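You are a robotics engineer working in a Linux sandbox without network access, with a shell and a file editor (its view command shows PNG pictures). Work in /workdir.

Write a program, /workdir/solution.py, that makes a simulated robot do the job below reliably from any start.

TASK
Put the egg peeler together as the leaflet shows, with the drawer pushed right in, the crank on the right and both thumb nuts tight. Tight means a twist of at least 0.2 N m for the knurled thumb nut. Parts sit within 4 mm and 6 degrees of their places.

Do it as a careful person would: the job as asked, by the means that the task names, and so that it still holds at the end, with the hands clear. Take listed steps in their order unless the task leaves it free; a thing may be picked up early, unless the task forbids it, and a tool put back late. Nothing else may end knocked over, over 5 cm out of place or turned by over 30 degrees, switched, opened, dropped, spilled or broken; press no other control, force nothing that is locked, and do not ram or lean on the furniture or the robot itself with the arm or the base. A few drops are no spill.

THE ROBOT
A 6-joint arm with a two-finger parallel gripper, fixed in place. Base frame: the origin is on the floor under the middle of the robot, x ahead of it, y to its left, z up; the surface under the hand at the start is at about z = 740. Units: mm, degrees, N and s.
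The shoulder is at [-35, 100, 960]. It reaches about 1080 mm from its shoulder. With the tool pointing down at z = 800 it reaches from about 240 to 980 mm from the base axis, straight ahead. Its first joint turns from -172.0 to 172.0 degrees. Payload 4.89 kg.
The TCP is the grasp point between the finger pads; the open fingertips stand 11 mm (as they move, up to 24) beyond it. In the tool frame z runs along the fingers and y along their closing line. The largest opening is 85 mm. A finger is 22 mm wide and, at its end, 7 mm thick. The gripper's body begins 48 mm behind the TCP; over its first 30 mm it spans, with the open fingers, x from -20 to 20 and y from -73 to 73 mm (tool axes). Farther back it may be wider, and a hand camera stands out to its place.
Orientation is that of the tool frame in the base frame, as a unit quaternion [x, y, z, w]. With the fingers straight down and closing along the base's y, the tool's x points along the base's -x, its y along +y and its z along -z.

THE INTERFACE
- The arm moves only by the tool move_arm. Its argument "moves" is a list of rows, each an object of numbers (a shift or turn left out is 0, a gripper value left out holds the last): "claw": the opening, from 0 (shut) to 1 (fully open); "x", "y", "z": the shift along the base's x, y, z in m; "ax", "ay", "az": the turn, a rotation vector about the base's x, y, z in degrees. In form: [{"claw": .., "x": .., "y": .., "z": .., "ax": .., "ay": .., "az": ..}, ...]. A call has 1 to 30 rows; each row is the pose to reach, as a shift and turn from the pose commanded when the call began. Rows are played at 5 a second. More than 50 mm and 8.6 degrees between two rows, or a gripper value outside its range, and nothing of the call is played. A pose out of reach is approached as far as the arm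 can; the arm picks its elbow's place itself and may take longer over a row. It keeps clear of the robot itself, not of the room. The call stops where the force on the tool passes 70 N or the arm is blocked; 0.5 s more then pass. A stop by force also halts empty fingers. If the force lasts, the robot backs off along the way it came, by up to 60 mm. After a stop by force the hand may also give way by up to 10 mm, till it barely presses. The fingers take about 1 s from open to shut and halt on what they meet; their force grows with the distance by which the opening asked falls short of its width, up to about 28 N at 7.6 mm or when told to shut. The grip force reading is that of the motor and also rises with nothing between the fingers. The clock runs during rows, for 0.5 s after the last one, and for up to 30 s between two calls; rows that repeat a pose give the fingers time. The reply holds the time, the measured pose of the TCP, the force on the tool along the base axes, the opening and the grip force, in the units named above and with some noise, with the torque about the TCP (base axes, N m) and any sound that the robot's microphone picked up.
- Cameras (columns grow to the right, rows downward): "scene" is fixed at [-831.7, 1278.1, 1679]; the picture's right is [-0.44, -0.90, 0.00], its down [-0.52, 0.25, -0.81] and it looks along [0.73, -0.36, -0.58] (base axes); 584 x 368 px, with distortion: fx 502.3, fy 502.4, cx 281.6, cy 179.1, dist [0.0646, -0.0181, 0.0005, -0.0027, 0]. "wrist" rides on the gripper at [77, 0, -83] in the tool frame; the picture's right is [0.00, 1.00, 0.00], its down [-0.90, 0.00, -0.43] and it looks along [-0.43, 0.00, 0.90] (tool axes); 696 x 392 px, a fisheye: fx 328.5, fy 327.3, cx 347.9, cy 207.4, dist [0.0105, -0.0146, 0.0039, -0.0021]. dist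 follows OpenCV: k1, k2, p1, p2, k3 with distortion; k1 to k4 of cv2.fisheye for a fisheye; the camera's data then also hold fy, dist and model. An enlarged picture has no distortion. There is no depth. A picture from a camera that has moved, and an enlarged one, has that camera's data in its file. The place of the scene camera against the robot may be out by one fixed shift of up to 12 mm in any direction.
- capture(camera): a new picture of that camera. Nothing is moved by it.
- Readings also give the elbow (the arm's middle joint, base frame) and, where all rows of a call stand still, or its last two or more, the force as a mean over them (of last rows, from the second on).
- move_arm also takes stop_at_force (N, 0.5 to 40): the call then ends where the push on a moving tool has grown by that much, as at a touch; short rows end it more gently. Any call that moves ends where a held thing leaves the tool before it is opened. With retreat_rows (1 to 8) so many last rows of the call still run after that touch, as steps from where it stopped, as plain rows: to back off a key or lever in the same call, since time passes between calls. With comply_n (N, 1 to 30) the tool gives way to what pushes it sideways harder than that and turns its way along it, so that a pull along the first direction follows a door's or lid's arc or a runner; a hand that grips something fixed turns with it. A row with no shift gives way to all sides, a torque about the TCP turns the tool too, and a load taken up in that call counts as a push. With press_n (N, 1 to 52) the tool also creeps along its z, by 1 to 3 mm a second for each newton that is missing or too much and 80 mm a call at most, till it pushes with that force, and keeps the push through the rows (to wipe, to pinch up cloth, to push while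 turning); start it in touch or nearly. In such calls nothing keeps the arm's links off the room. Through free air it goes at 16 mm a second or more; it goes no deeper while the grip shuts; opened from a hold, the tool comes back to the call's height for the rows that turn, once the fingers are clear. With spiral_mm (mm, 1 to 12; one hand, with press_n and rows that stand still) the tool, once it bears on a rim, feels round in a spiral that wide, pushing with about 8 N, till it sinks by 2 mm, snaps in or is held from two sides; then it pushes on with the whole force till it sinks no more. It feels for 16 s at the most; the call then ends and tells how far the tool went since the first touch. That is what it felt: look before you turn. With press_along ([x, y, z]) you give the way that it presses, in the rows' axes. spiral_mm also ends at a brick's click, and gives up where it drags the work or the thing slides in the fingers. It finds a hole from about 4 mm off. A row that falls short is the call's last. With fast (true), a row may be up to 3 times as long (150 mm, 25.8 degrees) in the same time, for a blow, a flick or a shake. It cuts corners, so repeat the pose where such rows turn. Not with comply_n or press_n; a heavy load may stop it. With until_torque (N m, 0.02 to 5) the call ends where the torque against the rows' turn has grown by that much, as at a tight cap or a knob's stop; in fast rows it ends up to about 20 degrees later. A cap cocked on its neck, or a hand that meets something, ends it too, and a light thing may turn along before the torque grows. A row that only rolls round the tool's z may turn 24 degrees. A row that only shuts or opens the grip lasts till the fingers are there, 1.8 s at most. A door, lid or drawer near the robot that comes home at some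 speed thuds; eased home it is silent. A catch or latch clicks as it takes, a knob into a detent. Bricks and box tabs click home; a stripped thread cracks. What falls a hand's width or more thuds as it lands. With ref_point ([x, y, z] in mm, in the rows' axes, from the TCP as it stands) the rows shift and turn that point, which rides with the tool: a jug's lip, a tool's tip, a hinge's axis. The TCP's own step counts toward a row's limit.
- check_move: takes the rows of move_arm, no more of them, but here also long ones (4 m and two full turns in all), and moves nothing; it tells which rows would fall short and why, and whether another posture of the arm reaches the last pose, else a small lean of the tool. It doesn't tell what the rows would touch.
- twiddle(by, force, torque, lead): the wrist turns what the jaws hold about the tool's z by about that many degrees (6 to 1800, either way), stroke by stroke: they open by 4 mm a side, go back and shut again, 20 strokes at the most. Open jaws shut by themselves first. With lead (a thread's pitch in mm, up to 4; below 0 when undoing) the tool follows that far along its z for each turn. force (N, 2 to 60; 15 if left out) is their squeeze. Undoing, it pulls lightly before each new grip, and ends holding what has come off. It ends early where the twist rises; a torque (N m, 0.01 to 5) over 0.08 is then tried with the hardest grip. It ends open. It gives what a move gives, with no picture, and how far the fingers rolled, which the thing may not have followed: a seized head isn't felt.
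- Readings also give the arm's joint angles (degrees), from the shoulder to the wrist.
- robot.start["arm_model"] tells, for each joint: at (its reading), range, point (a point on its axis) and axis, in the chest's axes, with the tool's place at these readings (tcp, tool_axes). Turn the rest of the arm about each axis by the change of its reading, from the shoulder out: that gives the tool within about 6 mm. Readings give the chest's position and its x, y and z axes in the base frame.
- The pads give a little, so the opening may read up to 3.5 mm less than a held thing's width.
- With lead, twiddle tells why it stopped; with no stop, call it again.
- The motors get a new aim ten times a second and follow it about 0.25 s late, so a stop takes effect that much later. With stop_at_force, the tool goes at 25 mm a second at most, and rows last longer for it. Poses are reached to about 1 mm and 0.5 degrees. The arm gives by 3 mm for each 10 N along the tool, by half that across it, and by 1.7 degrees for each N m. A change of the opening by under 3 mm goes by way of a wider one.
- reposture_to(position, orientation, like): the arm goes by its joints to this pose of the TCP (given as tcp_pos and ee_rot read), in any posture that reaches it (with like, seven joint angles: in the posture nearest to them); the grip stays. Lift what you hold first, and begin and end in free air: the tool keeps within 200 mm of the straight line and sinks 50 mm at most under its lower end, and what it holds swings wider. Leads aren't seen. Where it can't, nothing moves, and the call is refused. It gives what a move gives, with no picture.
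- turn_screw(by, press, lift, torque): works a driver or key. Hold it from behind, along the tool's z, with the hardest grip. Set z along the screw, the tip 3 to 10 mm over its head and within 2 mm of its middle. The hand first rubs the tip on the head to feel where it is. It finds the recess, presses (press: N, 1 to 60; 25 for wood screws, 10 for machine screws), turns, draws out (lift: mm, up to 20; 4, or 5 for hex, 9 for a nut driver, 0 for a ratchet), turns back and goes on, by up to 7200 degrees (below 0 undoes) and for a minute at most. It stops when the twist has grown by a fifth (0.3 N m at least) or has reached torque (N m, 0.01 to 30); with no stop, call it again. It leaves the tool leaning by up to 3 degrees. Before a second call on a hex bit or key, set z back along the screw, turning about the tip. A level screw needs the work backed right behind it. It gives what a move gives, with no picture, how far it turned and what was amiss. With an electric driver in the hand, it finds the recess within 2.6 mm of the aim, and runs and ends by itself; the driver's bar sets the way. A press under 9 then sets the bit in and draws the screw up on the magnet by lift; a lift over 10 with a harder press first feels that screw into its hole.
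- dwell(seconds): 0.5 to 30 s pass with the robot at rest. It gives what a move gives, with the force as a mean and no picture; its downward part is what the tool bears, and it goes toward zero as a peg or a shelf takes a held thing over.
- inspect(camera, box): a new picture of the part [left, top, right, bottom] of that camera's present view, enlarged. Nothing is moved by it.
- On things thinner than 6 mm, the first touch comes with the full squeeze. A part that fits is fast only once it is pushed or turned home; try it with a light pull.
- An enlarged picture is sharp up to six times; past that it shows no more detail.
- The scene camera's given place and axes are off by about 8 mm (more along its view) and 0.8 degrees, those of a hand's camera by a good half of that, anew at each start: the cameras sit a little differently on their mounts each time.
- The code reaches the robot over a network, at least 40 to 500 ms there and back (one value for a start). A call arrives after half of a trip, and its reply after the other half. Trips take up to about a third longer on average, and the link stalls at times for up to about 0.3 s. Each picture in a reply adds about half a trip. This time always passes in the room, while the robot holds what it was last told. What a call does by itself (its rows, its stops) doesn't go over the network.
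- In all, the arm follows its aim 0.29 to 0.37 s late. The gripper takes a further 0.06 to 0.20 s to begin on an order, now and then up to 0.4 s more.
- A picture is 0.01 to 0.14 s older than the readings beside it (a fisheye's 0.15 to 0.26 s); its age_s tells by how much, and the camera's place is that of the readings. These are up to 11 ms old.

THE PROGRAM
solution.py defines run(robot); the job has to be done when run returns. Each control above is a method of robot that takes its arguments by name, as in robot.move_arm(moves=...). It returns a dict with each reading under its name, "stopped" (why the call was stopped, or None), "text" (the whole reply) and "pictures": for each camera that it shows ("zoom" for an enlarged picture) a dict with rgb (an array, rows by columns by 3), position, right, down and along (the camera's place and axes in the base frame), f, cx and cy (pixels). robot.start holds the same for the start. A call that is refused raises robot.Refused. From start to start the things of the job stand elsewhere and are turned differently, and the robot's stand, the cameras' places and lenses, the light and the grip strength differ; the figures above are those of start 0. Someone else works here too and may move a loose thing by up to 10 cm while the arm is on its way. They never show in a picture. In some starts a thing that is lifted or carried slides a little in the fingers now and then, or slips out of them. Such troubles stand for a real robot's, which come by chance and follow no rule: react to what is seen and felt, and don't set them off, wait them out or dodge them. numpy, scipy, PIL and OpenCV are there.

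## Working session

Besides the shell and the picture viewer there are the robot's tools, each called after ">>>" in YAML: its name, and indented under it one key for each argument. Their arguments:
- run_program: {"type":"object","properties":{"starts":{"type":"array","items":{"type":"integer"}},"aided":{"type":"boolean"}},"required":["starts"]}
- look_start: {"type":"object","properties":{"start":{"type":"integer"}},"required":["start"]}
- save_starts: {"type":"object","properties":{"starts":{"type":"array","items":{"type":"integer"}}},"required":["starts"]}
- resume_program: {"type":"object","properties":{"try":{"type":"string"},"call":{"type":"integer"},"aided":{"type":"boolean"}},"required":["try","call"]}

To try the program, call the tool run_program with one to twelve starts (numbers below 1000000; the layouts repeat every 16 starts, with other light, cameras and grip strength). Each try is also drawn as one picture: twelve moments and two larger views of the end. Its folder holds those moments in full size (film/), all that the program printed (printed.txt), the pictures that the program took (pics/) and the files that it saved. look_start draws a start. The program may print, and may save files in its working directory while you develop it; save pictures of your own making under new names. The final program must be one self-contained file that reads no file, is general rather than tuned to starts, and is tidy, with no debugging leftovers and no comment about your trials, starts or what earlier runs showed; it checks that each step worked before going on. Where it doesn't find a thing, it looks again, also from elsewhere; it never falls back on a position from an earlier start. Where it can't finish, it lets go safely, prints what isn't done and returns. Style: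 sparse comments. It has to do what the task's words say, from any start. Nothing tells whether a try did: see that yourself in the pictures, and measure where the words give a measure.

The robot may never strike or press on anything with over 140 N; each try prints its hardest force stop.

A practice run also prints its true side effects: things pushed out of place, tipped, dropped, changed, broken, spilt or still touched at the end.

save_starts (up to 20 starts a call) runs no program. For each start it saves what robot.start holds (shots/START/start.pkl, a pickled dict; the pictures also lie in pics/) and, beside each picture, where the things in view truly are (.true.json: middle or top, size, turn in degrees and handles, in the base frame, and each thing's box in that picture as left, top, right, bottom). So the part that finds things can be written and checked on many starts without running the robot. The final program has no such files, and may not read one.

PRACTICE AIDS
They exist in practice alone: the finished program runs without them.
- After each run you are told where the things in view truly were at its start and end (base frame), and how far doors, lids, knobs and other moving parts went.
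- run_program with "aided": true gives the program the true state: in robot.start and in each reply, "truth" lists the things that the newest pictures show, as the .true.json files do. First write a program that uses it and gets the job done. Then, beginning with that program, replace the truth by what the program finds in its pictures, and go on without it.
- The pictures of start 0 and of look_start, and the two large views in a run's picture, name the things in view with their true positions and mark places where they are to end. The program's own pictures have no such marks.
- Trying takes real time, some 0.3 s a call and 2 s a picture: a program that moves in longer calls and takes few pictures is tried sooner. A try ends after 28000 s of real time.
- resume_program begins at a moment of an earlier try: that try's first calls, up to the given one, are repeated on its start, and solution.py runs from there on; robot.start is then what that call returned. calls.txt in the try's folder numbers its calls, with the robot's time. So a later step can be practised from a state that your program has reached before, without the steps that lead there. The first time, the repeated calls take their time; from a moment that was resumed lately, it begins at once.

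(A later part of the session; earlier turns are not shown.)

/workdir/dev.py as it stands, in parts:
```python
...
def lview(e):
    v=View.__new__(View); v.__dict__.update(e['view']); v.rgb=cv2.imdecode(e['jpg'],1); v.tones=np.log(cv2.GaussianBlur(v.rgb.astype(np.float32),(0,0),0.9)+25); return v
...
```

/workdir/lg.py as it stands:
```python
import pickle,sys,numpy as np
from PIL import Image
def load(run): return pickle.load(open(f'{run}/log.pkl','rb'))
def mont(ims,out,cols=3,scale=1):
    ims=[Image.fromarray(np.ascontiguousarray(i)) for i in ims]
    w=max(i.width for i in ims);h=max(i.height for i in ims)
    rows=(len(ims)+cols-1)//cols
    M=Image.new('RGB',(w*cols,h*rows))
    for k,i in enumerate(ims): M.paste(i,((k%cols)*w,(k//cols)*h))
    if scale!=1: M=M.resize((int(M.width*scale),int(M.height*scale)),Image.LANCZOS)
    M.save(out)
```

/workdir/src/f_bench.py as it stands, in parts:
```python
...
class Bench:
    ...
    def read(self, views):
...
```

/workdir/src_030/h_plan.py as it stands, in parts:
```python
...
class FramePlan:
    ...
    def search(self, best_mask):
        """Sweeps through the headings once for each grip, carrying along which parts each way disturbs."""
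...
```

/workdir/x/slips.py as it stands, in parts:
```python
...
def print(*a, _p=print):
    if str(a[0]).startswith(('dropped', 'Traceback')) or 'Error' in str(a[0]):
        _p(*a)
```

>>> run_program:
  starts: [119,103,32,33,34,36,37,40]
  aided: true

```text
start 119: the program ran to its end; ended at 594 s after 222 calls; force stops 0; side effects: none; picture: runs/031_start119/film.png
truly, at the start (base frame, mm): egg peeler frame middle [301.0, 719.0, 817.0], turned -47.0 degrees; shell drawer middle [144.0, 581.0, 757.0], turned 24.0 degrees; rubber roller middle [7.0, 787.0, 761.0], turned 56.0 degrees; rubber roller middle [59.0, 751.0, 761.0], turned 56.0 degrees; feed spiral with crank middle [-98.0, 948.0, 752.0], turned 46.0 degrees; bearing bar middle [220.0, 440.0, 748.0], turned -64.0 degrees; bearing bar middle [296.0, 402.0, 748.0], turned -21.0 degrees; copper spray pipe middle [414.0, 371.0, 790.0], turned 52.0 degrees; water funnel middle [431.0, 580.0, 778.0], turned -37.0 degrees; splash guard middle [487.0, 314.0, 783.0], turned 52.0 degrees; knurled thumb nut middle [373.0, 515.0, 747.0], turned -108.0 degrees; drying stand middle [450.0, 343.0, 752.0], turned -38.0 degrees; funnel block middle [431.0, 580.0, 750.0], turned -37.0 degrees
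truly, at the end (base frame, mm): egg peeler frame middle [301.0, 719.0, 817.0], turned -47.0 degrees; shell drawer middle [144.0, 581.0, 757.0], turned 24.0 degrees; rubber roller middle [7.0, 787.0, 761.0], turned 56.0 degrees; rubber roller middle [59.0, 751.0, 761.0], turned 56.0 degrees; feed spiral with crank middle [-98.0, 948.0, 752.0], turned 46.0 degrees; bearing bar middle [377.0, 638.0, 873.0], turned -47.0 degrees; bearing bar middle [224.0, 801.0, 873.0], turned -47.0 degrees; copper spray pipe middle [301.0, 720.0, 910.0], turned 133.0 degrees; water funnel middle [596.0, 633.0, 773.0], turned -40.0 degrees; splash guard middle [270.0, 693.0, 873.0], turned 133.0 degrees; knurled thumb nut middle [548.0, 681.0, 747.0], turned -99.0 degrees; knurled thumb nut middle [481.0, 650.0, 747.0], turned -12.0 degrees; funnel block middle [452.0, 556.0, 750.0], turned -48.0 degrees
dropped ['splash guard'] failed []

start 103: the program ran to its end; ended at 1212 s after 372 calls; force stops 0; side effects: none; picture: runs/031_start103/film.png
truly, at the start (base frame, mm): egg peeler frame middle [301.0, 719.0, 817.0], turned -47.0 degrees; shell drawer middle [144.0, 581.0, 757.0], turned 24.0 degrees; rubber roller middle [7.0, 787.0, 761.0], turned 56.0 degrees; rubber roller middle [59.0, 751.0, 761.0], turned 56.0 degrees; feed spiral with crank middle [-98.0, 948.0, 752.0], turned 46.0 degrees; bearing bar middle [220.0, 440.0, 748.0], turned -64.0 degrees; bearing bar middle [296.0, 402.0, 748.0], turned -21.0 degrees; copper spray pipe middle [414.0, 371.0, 790.0], turned 52.0 degrees; water funnel middle [431.0, 580.0, 778.0], turned -37.0 degrees; splash guard middle [487.0, 314.0, 783.0], turned 52.0 degrees; knurled thumb nut middle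 [373.0, 515.0, 747.0], turned -108.0 degrees; knurled thumb nut middle [481.0, 650.0, 747.0], turned -12.0 degrees; funnel block middle [431.0, 580.0, 750.0], turned -37.0 degrees
truly, at the end (base frame, mm): egg peeler frame middle [301.0, 719.0, 817.0], turned -47.0 degrees; shell drawer middle [142.0, 580.0, 757.0], turned 24.0 degrees; rubber roller middle [7.0, 787.0, 761.0], turned 56.0 degrees; rubber roller middle [59.0, 751.0, 761.0], turned 56.0 degrees; feed spiral with crank middle [-98.0, 948.0, 752.0], turned 46.0 degrees; bearing bar middle [377.0, 637.0, 873.0], turned -47.0 degrees; bearing bar middle [224.0, 800.0, 873.0], turned -47.0 degrees; copper spray pipe middle [301.0, 718.0, 910.0], turned -47.0 degrees; water funnel middle [431.0, 580.0, 778.0], turned -37.0 degrees; splash guard middle [312.0, 727.0, 750.0], turned -48.0 degrees; knurled thumb nut middle [373.0, 515.0, 747.0], turned -108.0 degrees; funnel block middle [431.0, 580.0, 750.0], turned -37.0 degrees
dropped ['splash guard'] failed ['splash guard']

start 32: the program ran to its end; ended at 1318 s after 369 calls; force stops 0; side effects: none; picture: runs/031_start32/film.png
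truly, at the start (base frame, mm): egg peeler frame middle [332.0, 825.0, 817.0], turned -172.0 degrees; shell drawer middle [150.0, 631.0, 757.0], turned -71.0 degrees; rubber roller middle [-31.0, 820.0, 761.0], turned 47.0 degrees; rubber roller middle [16.0, 776.0, 761.0], turned 47.0 degrees; feed spiral with crank middle [-72.0, 925.0, 752.0], turned 44.0 degrees; bearing bar middle [273.0, 522.0, 748.0], turned -50.0 degrees; bearing bar middle [307.0, 456.0, 748.0], turned 107.0 degrees; copper spray pipe middle [432.0, 404.0, 790.0], turned 57.0 degrees; water funnel middle [578.0, 619.0, 773.0], turned 8.0 degrees; splash guard middle [510.0, 355.0, 783.0], turned 57.0 degrees; knurled thumb nut middle [368.0, 619.0, 747.0], turned 16.0 degrees; knurled thumb nut middle [369.0, 522.0, 747.0], turned -46.0 degrees
truly, at the end (base frame, mm): egg peeler frame middle [332.0, 825.0, 817.0], turned -172.0 degrees; shell drawer middle [150.0, 631.0, 757.0], turned -71.0 degrees; rubber roller middle [-31.0, 820.0, 761.0], turned 47.0 degrees; rubber roller middle [16.0, 776.0, 761.0], turned 47.0 degrees; feed spiral with crank middle [-72.0, 925.0, 752.0], turned 44.0 degrees; bearing bar middle [442.0, 841.0, 873.0], turned 8.0 degrees; bearing bar middle [220.0, 809.0, 873.0], turned -172.0 degrees; copper spray pipe middle [331.0, 825.0, 910.0], turned -172.0 degrees; water funnel middle [578.0, 619.0, 773.0], turned 8.0 degrees; splash guard middle [339.0, 567.0, 752.0], turned 40.0 degrees; knurled thumb nut middle [347.0, 392.0, 747.0], turned 135.0 degrees
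dropped ['splash guard'] failed ['splash guard']

start 33: the program ran to its end; ended at 559 s after 211 calls; force stops 0; side effects: none; picture: runs/031_start33/film.png
truly, at the start (base frame, mm): egg peeler frame middle [427.0, 731.0, 817.0], turned 104.0 degrees; shell drawer middle [288.0, 546.0, 757.0], turned -33.0 degrees; rubber roller middle [124.0, 780.0, 761.0], turned 44.0 degrees; rubber roller middle [168.0, 734.0, 761.0], turned 44.0 degrees; feed spiral with crank middle [19.0, 872.0, 752.0], turned 45.0 degrees; bearing bar middle [364.0, 417.0, 748.0], turned -46.0 degrees; bearing bar middle [443.0, 423.0, 748.0], turned -47.0 degrees; copper spray pipe middle [521.0, 370.0, 790.0], turned 62.0 degrees; water funnel middle [659.0, 685.0, 773.0], turned 140.0 degrees; splash guard middle [602.0, 326.0, 783.0], turned 62.0 degrees; knurled thumb nut middle [431.0, 486.0, 747.0], turned -26.0 degrees; knurled thumb nut middle [512.0, 508.0, 747.0], turned -164.0 degrees
truly, at the end (base frame, mm): egg peeler frame middle [427.0, 731.0, 817.0], turned 104.0 degrees; shell drawer middle [288.0, 546.0, 757.0], turned -33.0 degrees; rubber roller middle [124.0, 780.0, 761.0], turned 44.0 degrees; rubber roller middle [168.0, 734.0, 761.0], turned 44.0 degrees; feed spiral with crank middle [19.0, 872.0, 752.0], turned 45.0 degrees; bearing bar middle [454.0, 622.0, 873.0], turned -76.0 degrees; bearing bar middle [401.0, 840.0, 873.0], turned -76.0 degrees; copper spray pipe middle [427.0, 731.0, 910.0], turned 104.0 degrees; water funnel middle [659.0, 685.0, 773.0], turned 140.0 degrees; splash guard middle [466.0, 740.0, 873.0], turned 104.0 degrees; knurled thumb nut middle [431.0, 486.0, 747.0], turned -26.0 degrees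; knurled thumb nut middle [512.0, 508.0, 747.0], turned -164.0 degrees; funnel block middle [552.0, 551.0, 750.0], turned -45.0 degrees
dropped ['splash guard'] failed []

start 34: the program ran to its end; ended at 814 s after 300 calls; force stops 0; side effects: none; picture: runs/031_start34/film.png
truly, at the start (base frame, mm): egg peeler frame middle [338.0, 764.0, 817.0], turned -104.0 degrees; shell drawer middle [109.0, 663.0, 757.0], turned 136.0 degrees; rubber roller middle [46.0, 937.0, 761.0], turned 50.0 degrees; rubber roller middle [94.0, 895.0, 761.0], turned 50.0 degrees; feed spiral with crank middle [-129.0, 946.0, 752.0], turned 64.0 degrees; bearing bar middle [266.0, 463.0, 748.0], turned -162.0 degrees; bearing bar middle [631.0, 365.0, 748.0], turned -78.0 degrees; copper spray pipe middle [424.0, 452.0, 790.0], turned 45.0 degrees; water funnel middle [453.0, 589.0, 778.0], turned -21.0 degrees; splash guard middle [489.0, 387.0, 783.0], turned 45.0 degrees; knurled thumb nut middle [283.0, 544.0, 747.0], turned 68.0 degrees; knurled thumb nut middle [366.0, 577.0, 747.0], turned -70.0 degrees; funnel block middle [453.0, 589.0, 750.0], turned -21.0 degrees; drying stand middle [456.0, 421.0, 752.0], turned -45.0 degrees
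truly, at the end (base frame, mm): egg peeler frame middle [338.0, 764.0, 817.0], turned -104.0 degrees; shell drawer middle [109.0, 663.0, 757.0], turned 136.0 degrees; rubber roller middle [46.0, 937.0, 761.0], turned 50.0 degrees; rubber roller middle [94.0, 895.0, 761.0], turned 50.0 degrees; feed spiral with crank middle [-129.0, 946.0, 752.0], turned 64.0 degrees; bearing bar middle [349.0, 498.0, 748.0], turned 120.0 degrees; bearing bar middle [312.0, 655.0, 873.0], turned -104.0 degrees; copper spray pipe middle [425.0, 454.0, 790.0], turned 45.0 degrees; water funnel middle [453.0, 589.0, 778.0], turned -21.0 degrees; splash guard middle [299.0, 774.0, 873.0], turned 76.0 degrees; knurled thumb nut middle [283.0, 544.0, 747.0], turned 68.0 degrees; knurled thumb nut middle [366.0, 577.0, 747.0], turned -70.0 degrees; funnel block middle [453.0, 589.0, 750.0], turned -21.0 degrees; roller rest middle [70.0, 916.0, 749.0], turned -40.0 degrees
dropped ['splash guard'] failed ['left bar']

start 36: the program ran to its end; ended at 844 s after 251 calls; force stops 0; side effects: none; picture: runs/031_start36/film.png
truly, at the start (base frame, mm): egg peeler frame middle [748.0, 383.0, 817.0], turned 48.0 degrees; shell drawer middle [527.0, 450.0, 757.0], turned -90.0 degrees; rubber roller middle [575.0, 742.0, 761.0], turned -9.0 degrees; rubber roller middle [565.0, 678.0, 761.0], turned -9.0 degrees; feed spiral with crank middle [579.0, 857.0, 752.0], turned 0.0 degrees; bearing bar middle [426.0, 409.0, 748.0], turned -4.0 degrees; bearing bar middle [499.0, 169.0, 748.0], turned -76.0 degrees; copper spray pipe middle [704.0, 85.0, 790.0], turned 7.0 degrees; water funnel middle [777.0, 191.0, 778.0], turned -103.0 degrees; splash guard middle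 [715.0, -6.0, 783.0], turned 7.0 degrees; knurled thumb nut middle [605.0, 214.0, 747.0], turned -18.0 degrees; knurled thumb nut middle [657.0, 174.0, 747.0], turned 84.0 degrees; drying stand middle [710.0, 40.0, 752.0], turned -83.0 degrees; funnel block middle [777.0, 191.0, 750.0], turned -103.0 degrees
truly, at the end (base frame, mm): egg peeler frame middle [748.0, 383.0, 817.0], turned 48.0 degrees; shell drawer middle [527.0, 450.0, 757.0], turned -90.0 degrees; rubber roller middle [575.0, 742.0, 761.0], turned -9.0 degrees; rubber roller middle [565.0, 678.0, 761.0], turned -9.0 degrees; feed spiral with crank middle [579.0, 857.0, 752.0], turned 0.0 degrees; bearing bar middle [824.0, 466.0, 873.0], turned -132.0 degrees; bearing bar middle [673.0, 301.0, 873.0], turned -132.0 degrees; copper spray pipe middle [749.0, 383.0, 910.0], turned 48.0 degrees; water funnel middle [784.0, 181.0, 778.0], turned -102.0 degrees; splash guard middle [828.0, 278.0, 754.0], turned 31.0 degrees; knurled thumb nut middle [605.0, 214.0, 747.0], turned -18.0 degrees; knurled thumb nut middle [657.0, 174.0, 747.0], turned 84.0 degrees; funnel block middle [784.0, 181.0, 750.0], turned -103.0 degrees
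dropped ['splash guard'] failed ['splash guard']

start 37: the program ran to its end; ended at 815 s after 230 calls; force stops 0; side effects: none; picture: runs/031_start37/film.png
truly, at the start (base frame, mm): egg peeler frame middle [309.0, 757.0, 817.0], turned -42.0 degrees; shell drawer middle [182.0, 612.0, 757.0], turned -44.0 degrees; rubber roller middle [123.0, 899.0, 761.0], turned 49.0 degrees; rubber roller middle [172.0, 858.0, 761.0], turned 49.0 degrees; feed spiral with crank middle [-56.0, 944.0, 752.0], turned 54.0 degrees; bearing bar middle [328.0, 454.0, 748.0], turned -44.0 degrees; bearing bar middle [279.0, 472.0, 748.0], turned -34.0 degrees; copper spray pipe middle [514.0, 467.0, 790.0], turned 37.0 degrees; water funnel middle [483.0, 671.0, 778.0], turned -58.0 degrees; splash guard middle [569.0, 394.0, 783.0], turned 37.0 degrees; knurled thumb nut middle [399.0, 572.0, 747.0], turned 104.0 degrees; knurled thumb nut middle [393.0, 462.0, 747.0], turned -46.0 degrees; drying stand middle [541.0, 431.0, 752.0], turned -53.0 degrees
truly, at the end (base frame, mm): egg peeler frame middle [309.0, 757.0, 817.0], turned -42.0 degrees; shell drawer middle [182.0, 612.0, 757.0], turned -44.0 degrees; rubber roller middle [123.0, 899.0, 761.0], turned 49.0 degrees; rubber roller middle [172.0, 858.0, 761.0], turned 49.0 degrees; feed spiral with crank middle [-56.0, 944.0, 752.0], turned 54.0 degrees; bearing bar middle [227.0, 832.0, 873.0], turned -42.0 degrees; bearing bar middle [393.0, 682.0, 873.0], turned -42.0 degrees; copper spray pipe middle [310.0, 757.0, 910.0], turned 138.0 degrees; water funnel middle [483.0, 671.0, 778.0], turned -57.0 degrees; splash guard middle [281.0, 728.0, 873.0], turned -42.0 degrees; knurled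 thumb nut middle [401.0, 572.0, 747.0], turned 108.0 degrees; knurled thumb nut middle [393.0, 461.0, 747.0], turned -50.0 degrees; funnel block middle [483.0, 671.0, 750.0], turned -57.0 degrees
dropped ['splash guard'] failed []

start 40: the program ran to its end; ended at 663 s after 244 calls; force stops 0; side effects: none; picture: runs/031_start40/film.png
truly, at the start (base frame, mm): egg peeler frame middle [733.0, 422.0, 817.0], turned 9.0 degrees; shell drawer middle [452.0, 462.0, 757.0], turned -90.0 degrees; rubber roller middle [613.0, 703.0, 761.0], turned -19.0 degrees; rubber roller middle [592.0, 643.0, 761.0], turned -19.0 degrees; feed spiral with crank middle [566.0, 850.0, 752.0], turned 8.0 degrees; bearing bar middle [457.0, 299.0, 748.0], turned 127.0 degrees; bearing bar middle [602.0, -15.0, 748.0], turned -76.0 degrees; copper spray pipe middle [581.0, 135.0, 790.0], turned -1.0 degrees; water funnel middle [594.0, 266.0, 773.0], turned 7.0 degrees; splash guard middle [580.0, 43.0, 783.0], turned -1.0 degrees; knurled thumb nut middle [744.0, 277.0, 747.0], turned 57.0 degrees; knurled thumb nut middle [867.0, 246.0, 747.0], turned -117.0 degrees
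truly, at the end (base frame, mm): egg peeler frame middle [733.0, 422.0, 817.0], turned 9.0 degrees; shell drawer middle [452.0, 462.0, 757.0], turned -90.0 degrees; rubber roller middle [613.0, 703.0, 761.0], turned -19.0 degrees; rubber roller middle [592.0, 643.0, 761.0], turned -19.0 degrees; feed spiral with crank middle [566.0, 850.0, 752.0], turned 8.0 degrees; bearing bar middle [624.0, 404.0, 873.0], turned -171.0 degrees; bearing bar middle [845.0, 440.0, 873.0], turned 9.0 degrees; copper spray pipe middle [734.0, 420.0, 910.0], turned 9.0 degrees; water funnel middle [594.0, 266.0, 773.0], turned 7.0 degrees; splash guard middle [571.0, -20.0, 742.0], turned 5.0 degrees; knurled thumb nut middle [744.0, 277.0, 747.0], turned 57.0 degrees; knurled thumb nut middle [867.0, 246.0, 747.0], turned -117.0 degrees; funnel block middle [680.0, 200.0, 750.0], turned -90.0 degrees
dropped ['splash guard'] failed ['splash guard']
```

```bash
cd /workdir; for s in 103 32 36 40; do echo == $s; sed -n '/STEP splash guard/,/FAILED/p' runs/031_start$s/log.txt | grep -v -E "also|follow|loose|sunk|circled|frame <" | cut -c1-200 | head -48; done
```

```text
== 103
 107  245.9 STEP splash guard
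 107  245.9 take splash guard 0.10 0 [51.75 -0.   -0.05] [133.17   0.01   0.01]
 109  249.4 spot splash guard <0.81 n190> [-0.21  0.34 -0.   -0.    0.    0.34] #11
 111  254.5 descend None [ 0.18 -0.96  0.15 -0.25  0.15  0.13] [-0.3  0.   0.1]
 112  256.3 grip 3.80 3.60 29.40 [-0.39  0.29  0.17]
 113  258.9 lifted 3.80 [-0.05 -0.02 -0.59] [ 0.04 -0.02 -0.03]
 114  261.4 SOUND thud
 115  263.2 DROPPED splash guard 5 [428.6 418.4 999.1]
 115  263.2 TROUBLE it slipped out of the fingers 
 142  307.1 seek wide splash guard <0.74 n755> 0.21 [466.72 384.27 755.74] 75.80
 151  358.3 seek close splash guard <0.72 n762> 0.26 [466.73 384.91 755.66] [ 0.71 -0.67 -0.23] #12
 151  358.3 STEP splash guard
 151  358.3 aside spray pipe 21.36 -45 19.20 45.01 45.00 [-0.71 -0.71  0.  ] [628.13 699.02 749.22]
 154  396.9 spot spray pipe <0.51 n331> [-0.81  0.33 -0.    0.    0.   -0.54] #16
 154  396.9 TROUBLE the spray pipe is not where it was 
 182  446.5 seek wide spray pipe <0.74 n538> 0.23 [409.33 375.05 789.15] 6.91
 191  498.0 seek close spray pipe <0.75 n1143> 0.49 [409.49 375.55 790.76] [-0.11  0.08  0.99] #17
 191  498.0 seek wide splash guard <0.74 n450> 0.11 [467.79 384.88 754.74] 76.48
 191  498.0 seek wide splash guard <0.71 n450> 0.11 [466.73 385.51 755.94] 77.39
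 191  498.0 seek wide splash guard <0.76 n450> 0.12 [467.35 385.07 755.2 ] 76.76
 191  498.0 seek wide splash guard <0.38 n464> 0.01 [581.29 919.51 750.45] 50.25
 191  498.0 seek wide splash guard <0.71 n449> 0.11 [467.03 385.37 755.52] 77.25
 191  498.0 seek wide splash guard <0.59 n449> 0.08 [468.52 384.42 752.42] 77.57
 200  548.7 seek close splash guard <0.74 n763> 0.27 [466.73 384.94 755.79] [ 0.71 -0.67 -0.22] #21
 200  548.7 STEP splash guard
 200  548.7 aside spray pipe 6.56 -45 19.20 37.10 45.00 [-0.71 -0.71  0.  ] [628.13 699.02 749.22]
 203  587.0 spot spray pipe <0.80 n328> [-0.09  0.16 -0.    0.    0.   -0.03] #25
 205  592.2 descend None [ 0.88  0.67 -0.12 -0.05 -0.13  0.04] [-0.8  0.6 -0.2]
 206  594.0 grip 20.00 19.20 32.60 [-0.21  0.04  0.01]
 207  596.6 lifted 20.00 [-0.07 -0.13 -0.98] [-0.03  0.    0.  ]
 209  603.3 held spray pipe <0.82 n221> [-1.42  0.    1.    0.04  0.81  0.06] #26
 227  649.3 seek close spray pipe <0.84 n1242> 0.72 [596.02 667.49 747.74] [-0.71 -0.7   0.1 ] #27
 227  649.3 slide 12.08 7.77 3 [48.15 50.81  0.  ]
 231  694.3 pressed [ 0.1 -0.5  0. ] [-0.44  0.08 -3.6  -0.21  0.08 -0.03]
 232  700.1 dragged [ 1.4 -1.1  2.3] [-0.34 70.11 -4.   -0.26 -0.02 -0.03]
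 241  718.1 seek close splash guard <0.74 n834> 0.30 [495.6  410.2  755.11] [ 0.69 -0.69 -0.22] #31
 241  718.1 slide 12.08 7.30 2 [15.66 15.45  0.  ]
 244  756.4 pressed [ 0.4  0.5 -0.5] [ 0.28 -0.42 -3.57 -0.15 -0.06  0.16]
 245  759.0 dragged [ 0.  -0.6  1.3] [  0.35 -21.85  -3.77  -0.15  -0.06   0.16]
 255  781.6 seek close splash guard <0.70 n828> 0.27 [505.4  419.01 755.2 ] [-0.68  0.7   0.22] #35
 255  781.6 take splash guard 11.11 0.00 [44.38  0.39 12.47] [-46.85  -0.01  84.99]
 257  815.5 spot splash guard <0.86 n114> [ 0.9  -0.09 -0.    0.   -0.    0.12] #39
 259  820.5 descend None [-0.12  1.24 -0.76  0.29  0.1   0.25] [0.  0.5 1.8]
 260  822.4 grip 75.90 75 31.80 [-1.29  0.15  6.78]
 261  825.0 lifted 75.90 [ 0.13  0.04 -0.6 ] [0.   0.   0.02]
 264  833.6 held splash guard <0.48 n87> [-0.47 -0.02 -1.04  0.31  2.91 -0.01] SLID <0.69 n89> [-5.04 -0.02  1.01  0.43  4.76 -0.02] #40
 272  846.9 STOPPED stopped in row 5: the arm was blocked (forearm on something outside); the commanded pose is now the measured one
 275  853.0 STOPPED stopped in row 5: the held thing left the tool; the commanded pose is now the measured one
== 32
  76  171.9 STEP splash guard
  76  171.9 take splash guard 1.03 10 [57.4   9.99 -0.04] [7.4  9.96 5.07]
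  78  176.4 spot splash guard <0.97 n192> [-0.23  0.67 -0.   -0.    0.   -0.12] #10
  80  181.3 descend None [-0.3  -0.43 -1.02 -0.05  0.18 -0.07] [0.3 0.2 0.4]
  81  183.4 grip 4.00 3.60 35.10 [-0.08 -0.02 -0.04]
  82  185.9 lifted 4.00 [-0.21 -0.07 -0.73] [ 0.   -0.01  0.03]
  83  189.3 SOUND thud
  84  191.3 DROPPED splash guard 9 [345.9 617.9 999.8]
  84  191.3 TROUBLE it slipped out of the fingers 
 111  235.3 seek wide splash guard <0.74 n873> 0.25 [351.91 578.57 753.12] 84.02
 120  285.7 seek close splash guard <0.73 n842> 0.31 [351.13 579.32 753.45] [-0.65  0.75  0.08] #11
 120  285.7 seek wide thumb nut <0.50 n325> 0.03 [453.31 598.38 753.79] 9.62
 120  285.7 seek wide thumb nut <0.53 n244> 0.04 [546.68 415.98 746.54] 8.44
 120  285.7 seek wide thumb nut <0.45 n141> 0.02 [592.52 630.06 800.56] 60.00
 120  285.7 seek wide thumb nut <0.60 n307> 0.11 [ 206.03 1072.38  783.25] 58.30
 120  285.7 seek wide thumb nut <0.53 n276> 0.02 [-22.03 716.63 744.64] 26.12
 120  285.7 seek wide thumb nut <0.68 n230> 0.06 [465.76 299.55 756.93] 7.70
 120  285.7 seek wide thumb nut <0.65 n230> 0.05 [465.15 299.75 756.69] 2.69
 131  344.5 seek close thumb nut <0.61 n442> 0.21 [ 205.66 1073.87  786.31] [-0.72 -0.52  0.46] #15
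 140  389.1 seek close thumb nut <0.55 n315> 0.02 [371.39 310.17 752.88] [0.01 0.2  0.98] #19
 149  410.5 seek close thumb nut <0.41 n360> 0.02 [494.75 501.43 742.21] [-0.15 -0.22  0.96] #23
 149  410.5 STEP splash guard
 149  410.5 aside thumb nut 0.89 0 24.60 0.00 0.00 [0. 0. 1.] [346.55 392.61 740.24]
 151  443.3 spot thumb nut <0.98 n105> [-0.25  0.73 -0.   -0.   -0.   -0.  ] #27
 153  448.1 descend None [-0.49  0.58  0.15  0.15  0.06 -0.08] [ 0.7  0.3 -0.9]
 154  450.0 grip 23.60 24.60 38.70 [ 0.22 -0.26  0.15]
 155  452.6 lifted 23.60 [-0.07  0.04 -0.37] [-0.01  0.05 -0.06]
 158  459.9 held thumb nut <0.75 n67> [1.13 0.   0.17 0.   0.06 0.  ] SLID <0.99 n67> [ 1.05  0.    0.97 -0.    1.35  0.  ] #28
 166  479.4 slide 464.35 459.57 7 [-16.75 -14.26   0.  ]
 169  502.5 pressed [ 0.3 -1.3  0.9] [-0.13  0.9  -2.53 -0.05 -0.1  -0.05]
 170  505.1 dragged [ 0.8 -0.2  0. ] [  1.13 -21.41  -1.53  -0.05  -0.1   -0.05]
 179  522.2 seek close splash guard <0.77 n843> 0.33 [348.3  575.42 753.2 ] [-0.65  0.76  0.07] #29
 179  522.2 slide 464.34 459.56 7 [-16.84 -14.16   0.  ]
 182  561.3 pressed [-1.2  0.   0.8] [ 0.76 -0.4  -2.49 -0.05 -0.1  -0.04]
 183  563.9 dragged [-0.2 -0.5 -0.1] [ 0.12 21.8  -1.59 -0.05 -0.1  -0.04]
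 193  585.5 seek close splash guard <0.73 n836> 0.30 [343.95 570.82 752.99] [ 0.64 -0.76 -0.  ] #33
 193  585.5 take splash guard 462.08 0.00 [40.11  6.04  0.14] [-171.74    0.01  -89.99]
 193  585.5 TROUBLE the splash guard is out of reach 
 220  661.8 seek wide splash guard <0.74 n778> 0.22 [344.78 570.23 752.36] 87.78
 229  712.2 seek close splash guard <0.72 n835> 0.29 [343.75 570.79 752.9 ] [ 0.64 -0.76 -0.01] #37
 229  712.2 seek wide thumb nut <0.50 n296> 0.07 [ 205.2  1075.53  780.47] 45.87
 229  712.2 seek wide thumb nut <0.28 n271> -0.00 [ 341.59 1187.81  756.59] 18.02
 229  712.2 seek wide thumb nut <0.69 n157> 0.02 [ 23.52 864.82 748.45] 0.13
 229  712.2 seek wide thumb nut <0.51 n297> 0.06 [ 204.71 1072.13  782.97] 41.64
 229  712.2 seek wide thumb nut <0.54 n374> 0.11 [ 197.54 1071.21  785.77] 73.31
 240  771.4 seek close thumb nut <0.61 n436> 0.21 [ 205.58 1074.24  784.75] [-0.72 -0.5   0.48] #41
 251  830.1 seek close thumb nut <0.62 n438> 0.22 [ 204.88 1074.29  784.37] [-0.71 -0.52  0.48] #45
 262  881.1 seek close thumb nut <0.42 n438> 0.09 [ 204.83 1075.42  785.25] [-0.71 -0.53  0.47] #49
== 36
  75  181.2 STEP splash guard
  75  181.2 take splash guard 0.05 0 [ 6.44 -0.04 -0.06] [47.91 -0.    0.01]
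  77  186.2 spot splash guard <0.93 n132> [-0.82  1.32 -0.   -0.   -0.    0.34] #10
  79  191.6 descend None [-0.39 -0.2  -0.28 -0.07  0.08 -0.1 ] [-0.6  0.   0. ]
  80  193.8 grip 4.10 3.60 37.10 [-0.03  0.09  0.1 ]
  81  196.5 lifted 4.10 [-0.03  0.08 -0.41] [ 0.02 -0.01  0.01]
  82  200.1 SOUND thud
  83  202.2 DROPPED splash guard 9 [704.  280.1 999.3]
  83  202.2 TROUBLE it slipped out of the fingers 
 110  252.7 seek wide splash guard <0.74 n372> 0.10 [830.63 276.82 751.42] 85.86
 110  252.7 seek wide splash guard <0.78 n479> 0.15 [828.54 277.34 751.57] 81.56
 119  303.4 seek close splash guard <0.76 n806> 0.31 [828.31 277.25 753.46] [ 0.52 -0.84  0.14] #11
 119  303.4 STEP splash guard
 119  303.4 slide inf inf 3 [18.87 11.31  0.  ]
 119  303.4 aside splash guard inf
 119  303.4 take splash guard inf
 119  303.4 TROUBLE the splash guard is out of reach 
 146  380.4 seek wide splash guard <0.76 n494> 0.14 [828.74 277.85 754.11] 86.66
 146  380.4 seek wide splash guard <0.75 n634> 0.18 [827.19 276.79 753.97] 84.82
 155  434.6 seek close splash guard <0.64 n758> 0.21 [828.43 277.63 753.38] [-0.52  0.85 -0.09] #15
 164  481.9 seek close splash guard <0.63 n752> 0.21 [828.44 277.73 753.64] [ 0.52 -0.85  0.09] #19
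 173  526.4 seek close splash guard <0.74 n749> 0.28 [828.31 277.45 752.89] [-0.52  0.85 -0.09] #23
 173  526.4 STEP splash guard
 173  526.4 slide inf inf 3 [18.79 11.44  0.  ]
 173  526.4 aside splash guard inf
 173  526.4 take splash guard inf
 173  526.4 TROUBLE the splash guard is out of reach 
 200  604.8 seek wide splash guard <0.75 n411> 0.11 [829.84 277.06 752.26] 85.58
 200  604.8 seek wide splash guard <0.74 n409> 0.10 [829.9  277.08 752.24] 85.61
 200  604.8 seek wide splash guard <0.82 n401> 0.12 [829.41 277.21 753.65] 87.12
 200  604.8 seek wide splash guard <0.69 n322> 0.05 [831.32 276.4  750.73] 85.61
 200  604.8 seek wide splash guard <0.67 n257> 0.04 [828.82 277.32 753.37] 84.74
 200  604.8 seek wide splash guard <0.76 n421> 0.11 [829.21 276.57 751.71] 83.68
 200  604.8 seek wide splash guard <0.79 n408> 0.12 [829.17 276.63 752.  ] 84.34
 209  659.2 seek close splash guard <0.68 n751> 0.24 [828.41 277.66 753.27] [-0.52  0.85 -0.09] #27
 218  708.3 seek close splash guard <0.66 n746> 0.23 [828.25 277.68 753.43] [ 0.52 -0.85  0.1 ] #31
 227  757.0 seek close splash guard <0.77 n740> 0.29 [828.33 277.42 752.47] [-0.52  0.85 -0.09] #35
 227  757.0 STEP splash guard
 227  757.0 slide inf inf 3 [18.8  11.43  0.  ]
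 227  757.0 aside splash guard inf
 227  757.0 take splash guard inf
 227  757.0 TROUBLE the splash guard is out of reach 
 227  757.0 FAILED splash guard
== 40
 106  233.4 STEP splash guard
 106  233.4 take splash guard 0.02 0 [-0.68  0.01 -0.  ] [ 9.2  -0.01 -0.01]
 108  237.5 spot splash guard <0.88 n190> [-1.1  -0.57 -0.    0.   -0.    0.11] #11
 110  242.0 descend None [-0.65  0.04 -0.68 -0.12 -0.22  0.  ] [-0.5 -0.1 -0.2]
 111  243.9 grip 4.10 3.60 33.50 [ 0.06 -0.16  0.02]
 112  246.4 lifted 4.10 [ 0.01 -0.06 -0.89] [-0.03  0.    0.04]
 114  249.9 DROPPED splash guard 2 [581.1  42.6 997. ]
 114  249.9 TROUBLE it slipped out of the fingers 
 141  290.6 seek wide splash guard <0.60 n724> 0.15 [572.49 -21.   741.03] 88.41
 150  340.3 seek close splash guard <0.80 n827> 0.35 [571.45 -20.37 742.33] [ 0.09 -1.    0.01] #12
 150  340.3 STEP splash guard
 150  340.3 slide 1376.08 1376.30 6 [19.92 -9.34  0.  ]
 150  340.3 aside splash guard inf
 150  340.3 take splash guard 1376.08 -10 [14.89 -0.01 89.3 ] [  9.22 -10.01  -0.01]
 150  340.3 TROUBLE the splash guard is out of reach 
 177  413.1 seek wide splash guard <0.69 n284> 0.07 [569.56 -14.84 750.24] 89.84
 177  413.1 seek wide splash guard <0.67 n292> 0.07 [571.2  -18.55 743.57] 88.32
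 177  413.1 seek wide splash guard <0.74 n269> 0.08 [570.12 -16.88 746.59] 89.13
 177  413.1 seek wide splash guard <0.67 n284> 0.07 [569.34 -14.66 750.65] 89.50
 177  413.1 seek wide splash guard <0.67 n302> 0.07 [571.61 -19.35 742.13] 87.85
 177  413.1 seek wide splash guard <0.67 n302> 0.07 [571.44 -19.   742.62] 87.81
 186  463.2 seek close splash guard <0.81 n787> 0.33 [571.7  -20.63 742.12] [-0.09  1.   -0.  ] #16
 186  463.2 STEP splash guard
 186  463.2 slide 1486.95 1487.17 7 [ -9.28 -19.95   0.  ]
 186  463.2 aside splash guard inf
 186  463.2 take splash guard 1486.95 20 [-154.96   -0.01  -89.96] [ 9.17 19.99 -0.01]
 186  463.2 TROUBLE the splash guard is out of reach 
 213  536.4 seek wide splash guard <0.67 n771> 0.19 [572.32 -21.5  742.14] 88.33
 222  586.3 seek close splash guard <0.80 n777> 0.32 [571.42 -20.53 742.19] [-0.09  1.   -0.01] #20
 222  586.3 STEP splash guard
 222  586.3 slide 1434.52 1434.74 6 [19.94 -9.3   0.  ]
 222  586.3 aside splash guard inf
 222  586.3 take splash guard 1434.52 0 [ 4.98 -0.01 89.64] [ 9.19 -0.01 -0.01]
 222  586.3 TROUBLE the splash guard is out of reach 
 222  586.3 FAILED splash guard
```

```bash
cd /workdir; sed -n '/STEP left bar/,/FAILED/p' runs/031_start34/log.txt | grep -v -E "also|follow|loose" | cut -c1-200 | head -50
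```

```text
  31   57.8 STEP left bar
  31   57.8 aside bearing bar 0.58 0 18 0.01 0.00 [0. 0. 1.] [276.47 473.84 739.29]
  33   89.5 spot bearing bar <0.93 n225> [ 1.07  0.83  0.    0.   -0.    0.02] #0
  35   95.0 descend None [ 1.13  0.33  0.62 -0.08 -0.09  0.01] [-0.4 -0.2  0. ]
  36   96.9 grip 17.80 18 34.00 [-0.01 -0.15  0.17]
  37   99.6 lifted 17.80 [ 0.01 -0.35 -0.51] [ 0.01 -0.02  0.  ]
  39  105.4 held bearing bar <0.97 n128> [ 0.16  0.05 -0.01 -0.03 -0.18 -0.  ] #1
  43  117.2 sunk False [ 0.34  0.54 13.5 ] [-0.    0.02  0.1 ] [-0.14  0.39  0.77] [ 0.03 -0.04 -0.02]
  44  120.3 sunk False [ 0.04 -0.36  7.1 ] [-0.    0.02  0.1 ] [-0.41  0.48  0.73] [ 0.04 -0.03 -0.04]
  45  123.2 sunk False [ 0.07 -0.22  0.3 ] [-0.08 -0.12  0.1 ] [-0.02  0.28  1.75] [ 0.02 -0.12  0.04]
  47  127.0 take bearing bar 1977.17 45 [105.  -0.  90.] [-58.77  -0.01  90.  ]
  47  127.0 TROUBLE the bearing bar is out of reach 
  74  179.1 STEP left bar
  74  179.1 aside bearing bar 0.67 0 18 0.02 0.00 [0. 0. 1.] [348.47 497.84 739.29]
  77  208.9 spot bearing bar <0.91 n225> [ 0.33 -0.17  0.   -0.    0.   -0.02] #2
  79  214.2 descend None [-0.26 -0.29 -1.08 -0.12 -0.08 -0.2 ] [ 0.6 -0.7 -0.2]
  80  216.2 grip 17.90 18 33.80 [-0.1   0.01  0.23]
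  81  218.9 lifted 17.90 [-0.15  0.05 -0.28] [ 0.01 -0.01 -0.01]
  83  222.7 held bearing bar <0.94 n133> [-0.2   0.07 -0.13 -0.01 -0.49  0.01] #3
  87  234.4 sunk False [ 0.32 -0.19 13.83] [-0.02 -0.05  0.15] [0.17 0.75 0.58] [-0.02  0.03  0.02]
  88  237.6 sunk False [ 0.12 -0.09  7.43] [-0.02 -0.05  0.12] [-0.18  0.59  1.16] [0.   0.01 0.01]
  89  240.4 sunk False [ 0.32 -0.59  1.23] [-0.02 -0.05  0.12] [0.28 0.38 0.98] [-0.02  0.02  0.01]
  91  244.4 take bearing bar 1870.21 0 [ 30.  -0. -90.] [-13.78  -0.01  90.01]
  91  244.4 TROUBLE the bearing bar is out of reach 
 118  294.6 STEP left bar
 118  294.6 aside bearing bar 0.48 0 18 0.04 0.00 [0. 0. 1.] [348.47 497.84 739.29]
 120  324.2 spot bearing bar <0.91 n180> [ 0.08  0.87  0.    0.   -0.   -0.12] #4
 122  329.6 descend None [ 0.87  0.29 -0.77 -0.26 -0.22 -0.16] [-0.2 -0.1  0.1]
 123  331.5 grip 17.90 18 34.00 [-0.11 -0.13 -0.08]
 124  334.2 lifted 17.90 [ 0.14 -0.22 -0.45] [ 0.02  0.   -0.02]
 126  336.5 held bearing bar <0.95 n128> [ 0.06  0.05 -0.1  -0.02 -0.3   0.  ] #5
 130  348.3 sunk False [ 0.27 -0.56 13.5 ] [ 0.11 -0.01 -0.1 ] [0.11 0.18 0.05] [-0.03  0.02 -0.02]
 131  351.4 sunk False [0.17 0.24 6.8 ] [ 0.11 -0.01 -0.1 ] [-0.06 -0.13 -0.16] [ 0.01  0.02 -0.01]
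 132  354.3 sunk False [ 0.17 -0.26  0.1 ] [ 0.11 -0.01 -0.1 ] [-0.28 -0.09  0.75] [ 0.02 -0.03 -0.05]
 134  357.9 take bearing bar 1867.23 0 [-150.   -0.   90.] [-13.78  -0.01  90.01]
 134  357.9 TROUBLE the bearing bar is out of reach 
 161  409.0 STEP left bar
 161  409.0 aside bearing bar 0.49 0 18 0.01 0.00 [0. 0. 1.] [348.47 497.84 739.29]
 163  437.4 spot bearing bar <0.93 n225> [-0.44  0.78  0.    0.   -0.    0.02] #6
 165  442.7 descend None [-0.67 -0.42  0.42  0.03 -0.12  0.03] [ 0.  -0.2 -0.1]
 166  444.6 grip 18.00 18 33.70 [0.16 0.19 0.08]
 167  447.3 lifted 18.00 [-0.28 -0.35 -0.42] [ 0.   -0.01  0.01]
 169  449.6 held bearing bar <0.94 n129> [ 0.07  0.02 -0.11 -0.04 -0.04 -0.03] #7
 173  461.4 sunk False [ 0.16 -0.46 14.41] [ 0.01 -0.03 -0.06] [0.06 0.92 0.15] [ 0.01 -0.03 -0.02]
 174  464.3 sunk False [-0.74  0.74  7.81] [ 0.01 -0.03 -0.06] [-0.18  0.99  0.25] [-0.   -0.01 -0.06]
 175  467.2 sunk False [0.16 0.64 1.51] [ 0.01 -0.03 -0.06] [-0.13  1.1  -0.14] [-0.   -0.01 -0.04]
 176  468.9 sunk False [0.16 0.54 0.11] [ 0.01 -0.03 -0.06] [-0.1   0.85  2.33] [ 0.   -0.13 -0.02]
 178  472.7 take bearing bar 1873.43 0 [-150.   -0.   90.] [-13.79  -0.01  90.01]
 178  472.7 TROUBLE the bearing bar is out of reach 
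 178  472.7 FAILED left bar
```

```bash
cd /workdir; cat dev.py | head -70; ls runs/031_start32/film | head -20; sed -n '/STOPPED stopped in row 5: the arm was blocked/,/FAILED/p' runs/031_start103/log.txt | grep -v -E "also|follow|loose" | cut -c1-200 | head -20
```

```text
import glob,pickle,sys,json,time
src=''.join(open(f).read() for f in sorted(glob.glob('/workdir/src/[a-z]_*.py')))
exec(compile(src,'/workdir/src_all.py','exec'),globals())
open('/workdir/src_all.py','w').write(src)
from lg import load,mont
def xview(l,mount=np.eye(4)):
    r=l[2]; H=np.eye(4); H[:3,:3]=Rotation.from_quat(r['ee_rot']).as_matrix(); H[:3,3]=r['tcp_pos']
    return View(l[1],H[:3,3],r["finger_gap"],mount)
def draw(view,items,others=(),scale=1,im=None):
    im=cv2.resize(view.rgb,None,fx=scale,fy=scale,interpolation=cv2.INTER_CUBIC) if im is None else im
    for shape,T in items:
        p=Probes(shape,T,view,2,others)
        if not p.count: continue
        off,good=p.offsets(np.maximum(.4*p.scale,.7))
        for uv,o,g,s in zip(p.uv,off,good,p.scale):
            c=(0,255,0) if g>.4 and abs(o)<max(.6*s,1) else (255,0,0)
            cv2.circle(im,tuple(int(round(x*16)) for x in (uv+.5)*scale-.5),16,c,-1,cv2.LINE_AA,4)
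    return im
np.set_printoptions(precision=2,suppress=True,linewidth=170)
def note(*a,**k): pass
SH={s.name:s for s in (FRAME,*KINDS)}
def lview(e):
    v=View.__new__(View); v.__dict__.update(e['view']); v.rgb=cv2.imdecode(e['jpg'],1); v.tones=np.log(cv2.GaussianBlur(v.rgb.astype(np.float32),(0,0),0.9)+25); return v
def items(l): return [(SH[n],T) for n,T in l]
def show(run,ks,out='v/a.png',cols=3,scale=1,marks=True):
    L=load(glob.glob('runs/'+run)[-1])
    mont([draw(lview(L[k]),items(L[k]['draw']) if marks else [],items(L[k]['others'])) for k in ks],out,cols,scale)
KEY={'shell drawer':'drawer','rubber roller':'rubber roller','feed spiral':'spiral','bearing bar':'bar','thumb nut':'nut','splash guard':'guard','spray pipe':'pipe','water funnel':'water funnel','frame':'frame'}
def truth_of(e,i=0):
    n,T=e['draw'][i]
    c=[t for t in e['truth'].values() if KEY[n] in t['name']]
    return min(c,key=lambda t:norm(t['centre']-T[:3,3])) if c else None
MID={'shell drawer':(0,-11,17),'rubber roller':(0,0,0),'feed spiral':(25,-19.5,0),'bearing bar':(0,0,8),'thumb nut':(0,0,7.5),'splash guard':(0,0,37.5),'spray pipe':(0,0,44.5),'water funnel':(0,0,33),'frame':(0,0,77.5)}
00_0s.png
01_27s.png
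02_94s.png
03_122s.png
04_156s.png
05_226s.png
06_343s.png
07_522s.png
08_652s.png
09_857s.png
10_1232s.png
11_1318s.png
 272  846.9 STOPPED stopped in row 5: the arm was blocked (forearm on something outside); the commanded pose is now the measured one
 272  846.9 sunk True [ 0.61  1.26 18.54] [ 0.76  0.44 -0.15] [-0.2 -0.7 -1. ] [-0.03 -0.07  0.02]
 273  849.4 circled 1.30 False [-0.52  0.97 17.43]
 274  851.4 sunk False [-0.38  1.35 17.04] [0.42 0.65 0.04] [ 0.18 -0.98  2.81] [-0.04  0.02  0.47]
 275  853.0 STOPPED stopped in row 5: the held thing left the tool; the commanded pose is now the measured one
 275  853.0 TROUBLE it slipped out of the fingers 
 303  901.5 seek wide splash guard <0.58 n653> 0.03 [372.59 773.6  750.42] 89.28
 303  901.5 seek wide splash guard <0.95 n455> 0.10 [312.51 727.81 749.81] 88.08
 303  901.5 seek wide splash guard <0.94 n464> 0.10 [312.49 727.88 749.65] 87.39
 303  901.5 seek wide splash guard <0.66 n422> 0.05 [273.65 771.84 749.49] 87.10
 303  901.5 seek wide splash guard <0.59 n384> 0.04 [269.96 776.39 748.95] 86.86
 303  901.5 seek wide splash guard <0.37 n654> 0.01 [ 87.43 710.08 790.24] 12.95
 303  901.5 seek wide splash guard <0.49 n322> 0.04 [703.92 760.54 778.72] 51.73
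 312  950.2 seek close splash guard <0.96 n737> 0.18 [312.3  728.42 749.8 ] [-0.75 -0.66 -0.01] #42
 321  987.6 seek close splash guard <0.96 n418> 0.13 [312.22 728.18 749.41] [-0.75 -0.66 -0.02] #46
 330 1026.1 seek close splash guard <0.97 n473> 0.15 [312.23 728.3  749.53] [-0.75 -0.66 -0.  ] #50
 339 1064.3 seek close splash guard <0.96 n494> 0.12 [312.27 728.08 749.48] [-0.75 -0.66 -0.03] #54
 339 1064.3 seek wide spray pipe <0.66 n1244> 0.40 [596.36 667.24 746.44] 83.93
 348 1118.8 seek close spray pipe <0.85 n1240> 0.77 [596.06 667.62 747.86] [-0.71 -0.7   0.09] #58
 348 1118.8 STEP splash guard
```

```bash
cd /workdir; python - <<'EOF'
from dev import *
ims=[]
for s,k in ((32,11),(36,11),(40,12),(103,12)):
    L=load(f'runs/031_start{s}')
    for j in (k+1,k+2):
        ims.append(cv2.resize(lview(L[j]).rgb,(520,400)))
mont(ims,'v/a.png',4,0.8)
EOF
```

```text
(no output)
```

View /workdir/v/a.png

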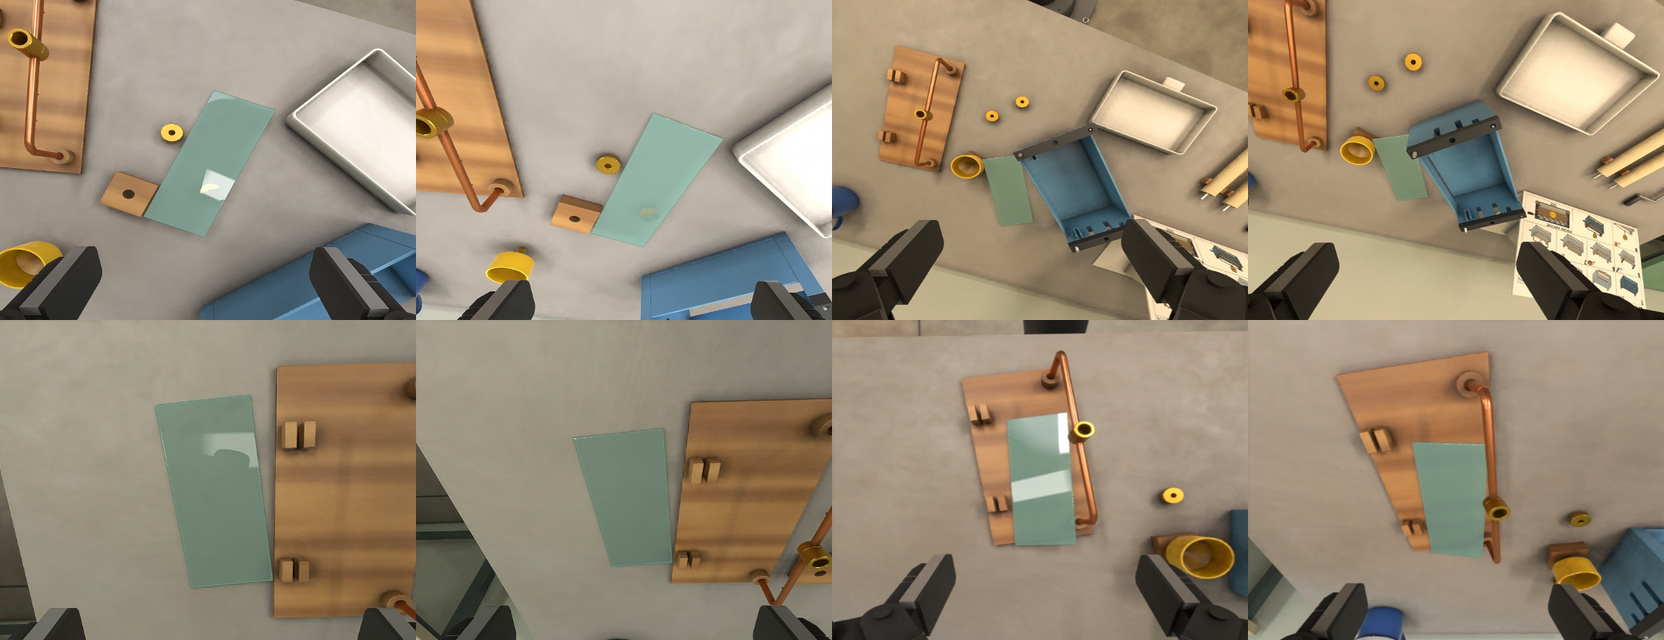

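```bash
cd /workdir; python - <<'EOF'
import glob,re,collections
picks=collections.Counter(); slips=collections.Counter(); ev=[]
runs=0; sl_runs=0
for f in sorted(glob.glob('runs/0*/log.txt')):
    L=open(f).read().split('\n')
    if any('DROPPED' in l for l in L): continue
    cur=None; n=0; k=0; since=0
    for i,l in enumerate(L):
        m=re.search(r' spot (.*?) <',l)
        if m: cur=m[1]
        if ' lifted ' in l: picks[cur]+=1; n+=1; since=i; t0=float(l.split()[1])
        if 'left the tool' in l and 'STOPPED' in l:
            slips[cur]+=1; k+=1; ev.append((f[5:-8],cur,n,round(float(l.split()[1])-t0,1),i-since))
    if n>=10: runs+=1; sl_runs+=k>0
print(runs,sl_runs)
for p in picks: print(p,picks[p],slips[p])
for e in ev: print(e)
EOF
```

```text
49 9
shell drawer 64 3
rubber roller 130 0
feed spiral 62 2
bearing bar 118 1
thumb nut 143 5
splash guard 58 5
spray pipe 50 1
water funnel 50 0
('013_start22', 'shell drawer', 1, 2.1, 1)
('015_start65', 'feed spiral', 4, 2.2, 1)
('015_start75', 'shell drawer', 0, -965.2, 11)
('016_start16', 'splash guard', 5, 15.6, 6)
('017_start85', 'spray pipe', 10, 2.4, 1)
('017_start89', 'thumb nut', 7, 2.5, 2)
('017_start89', 'splash guard', 10, 2.9, 1)
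('017_start90', 'bearing bar', 7, 48.4, 14)
('018_start86', 'thumb nut', 11, 63.2, 12)
('018_start89', 'feed spiral', 4, 2.5, 1)
('018_start89', 'thumb nut', 8, 206.6, 20)
('018_start90', 'thumb nut', 11, 2.0, 2)
('025_start109', 'splash guard', 1, 2.0, 2)
('025_start109', 'splash guard', 2, 4.1, 2)
('026_start115', 'shell drawer', 1, 116.2, 16)
('026_start116', 'thumb nut', 8, 1.9, 1)
('030_start119', 'splash guard', 10, 2.1, 1)
```

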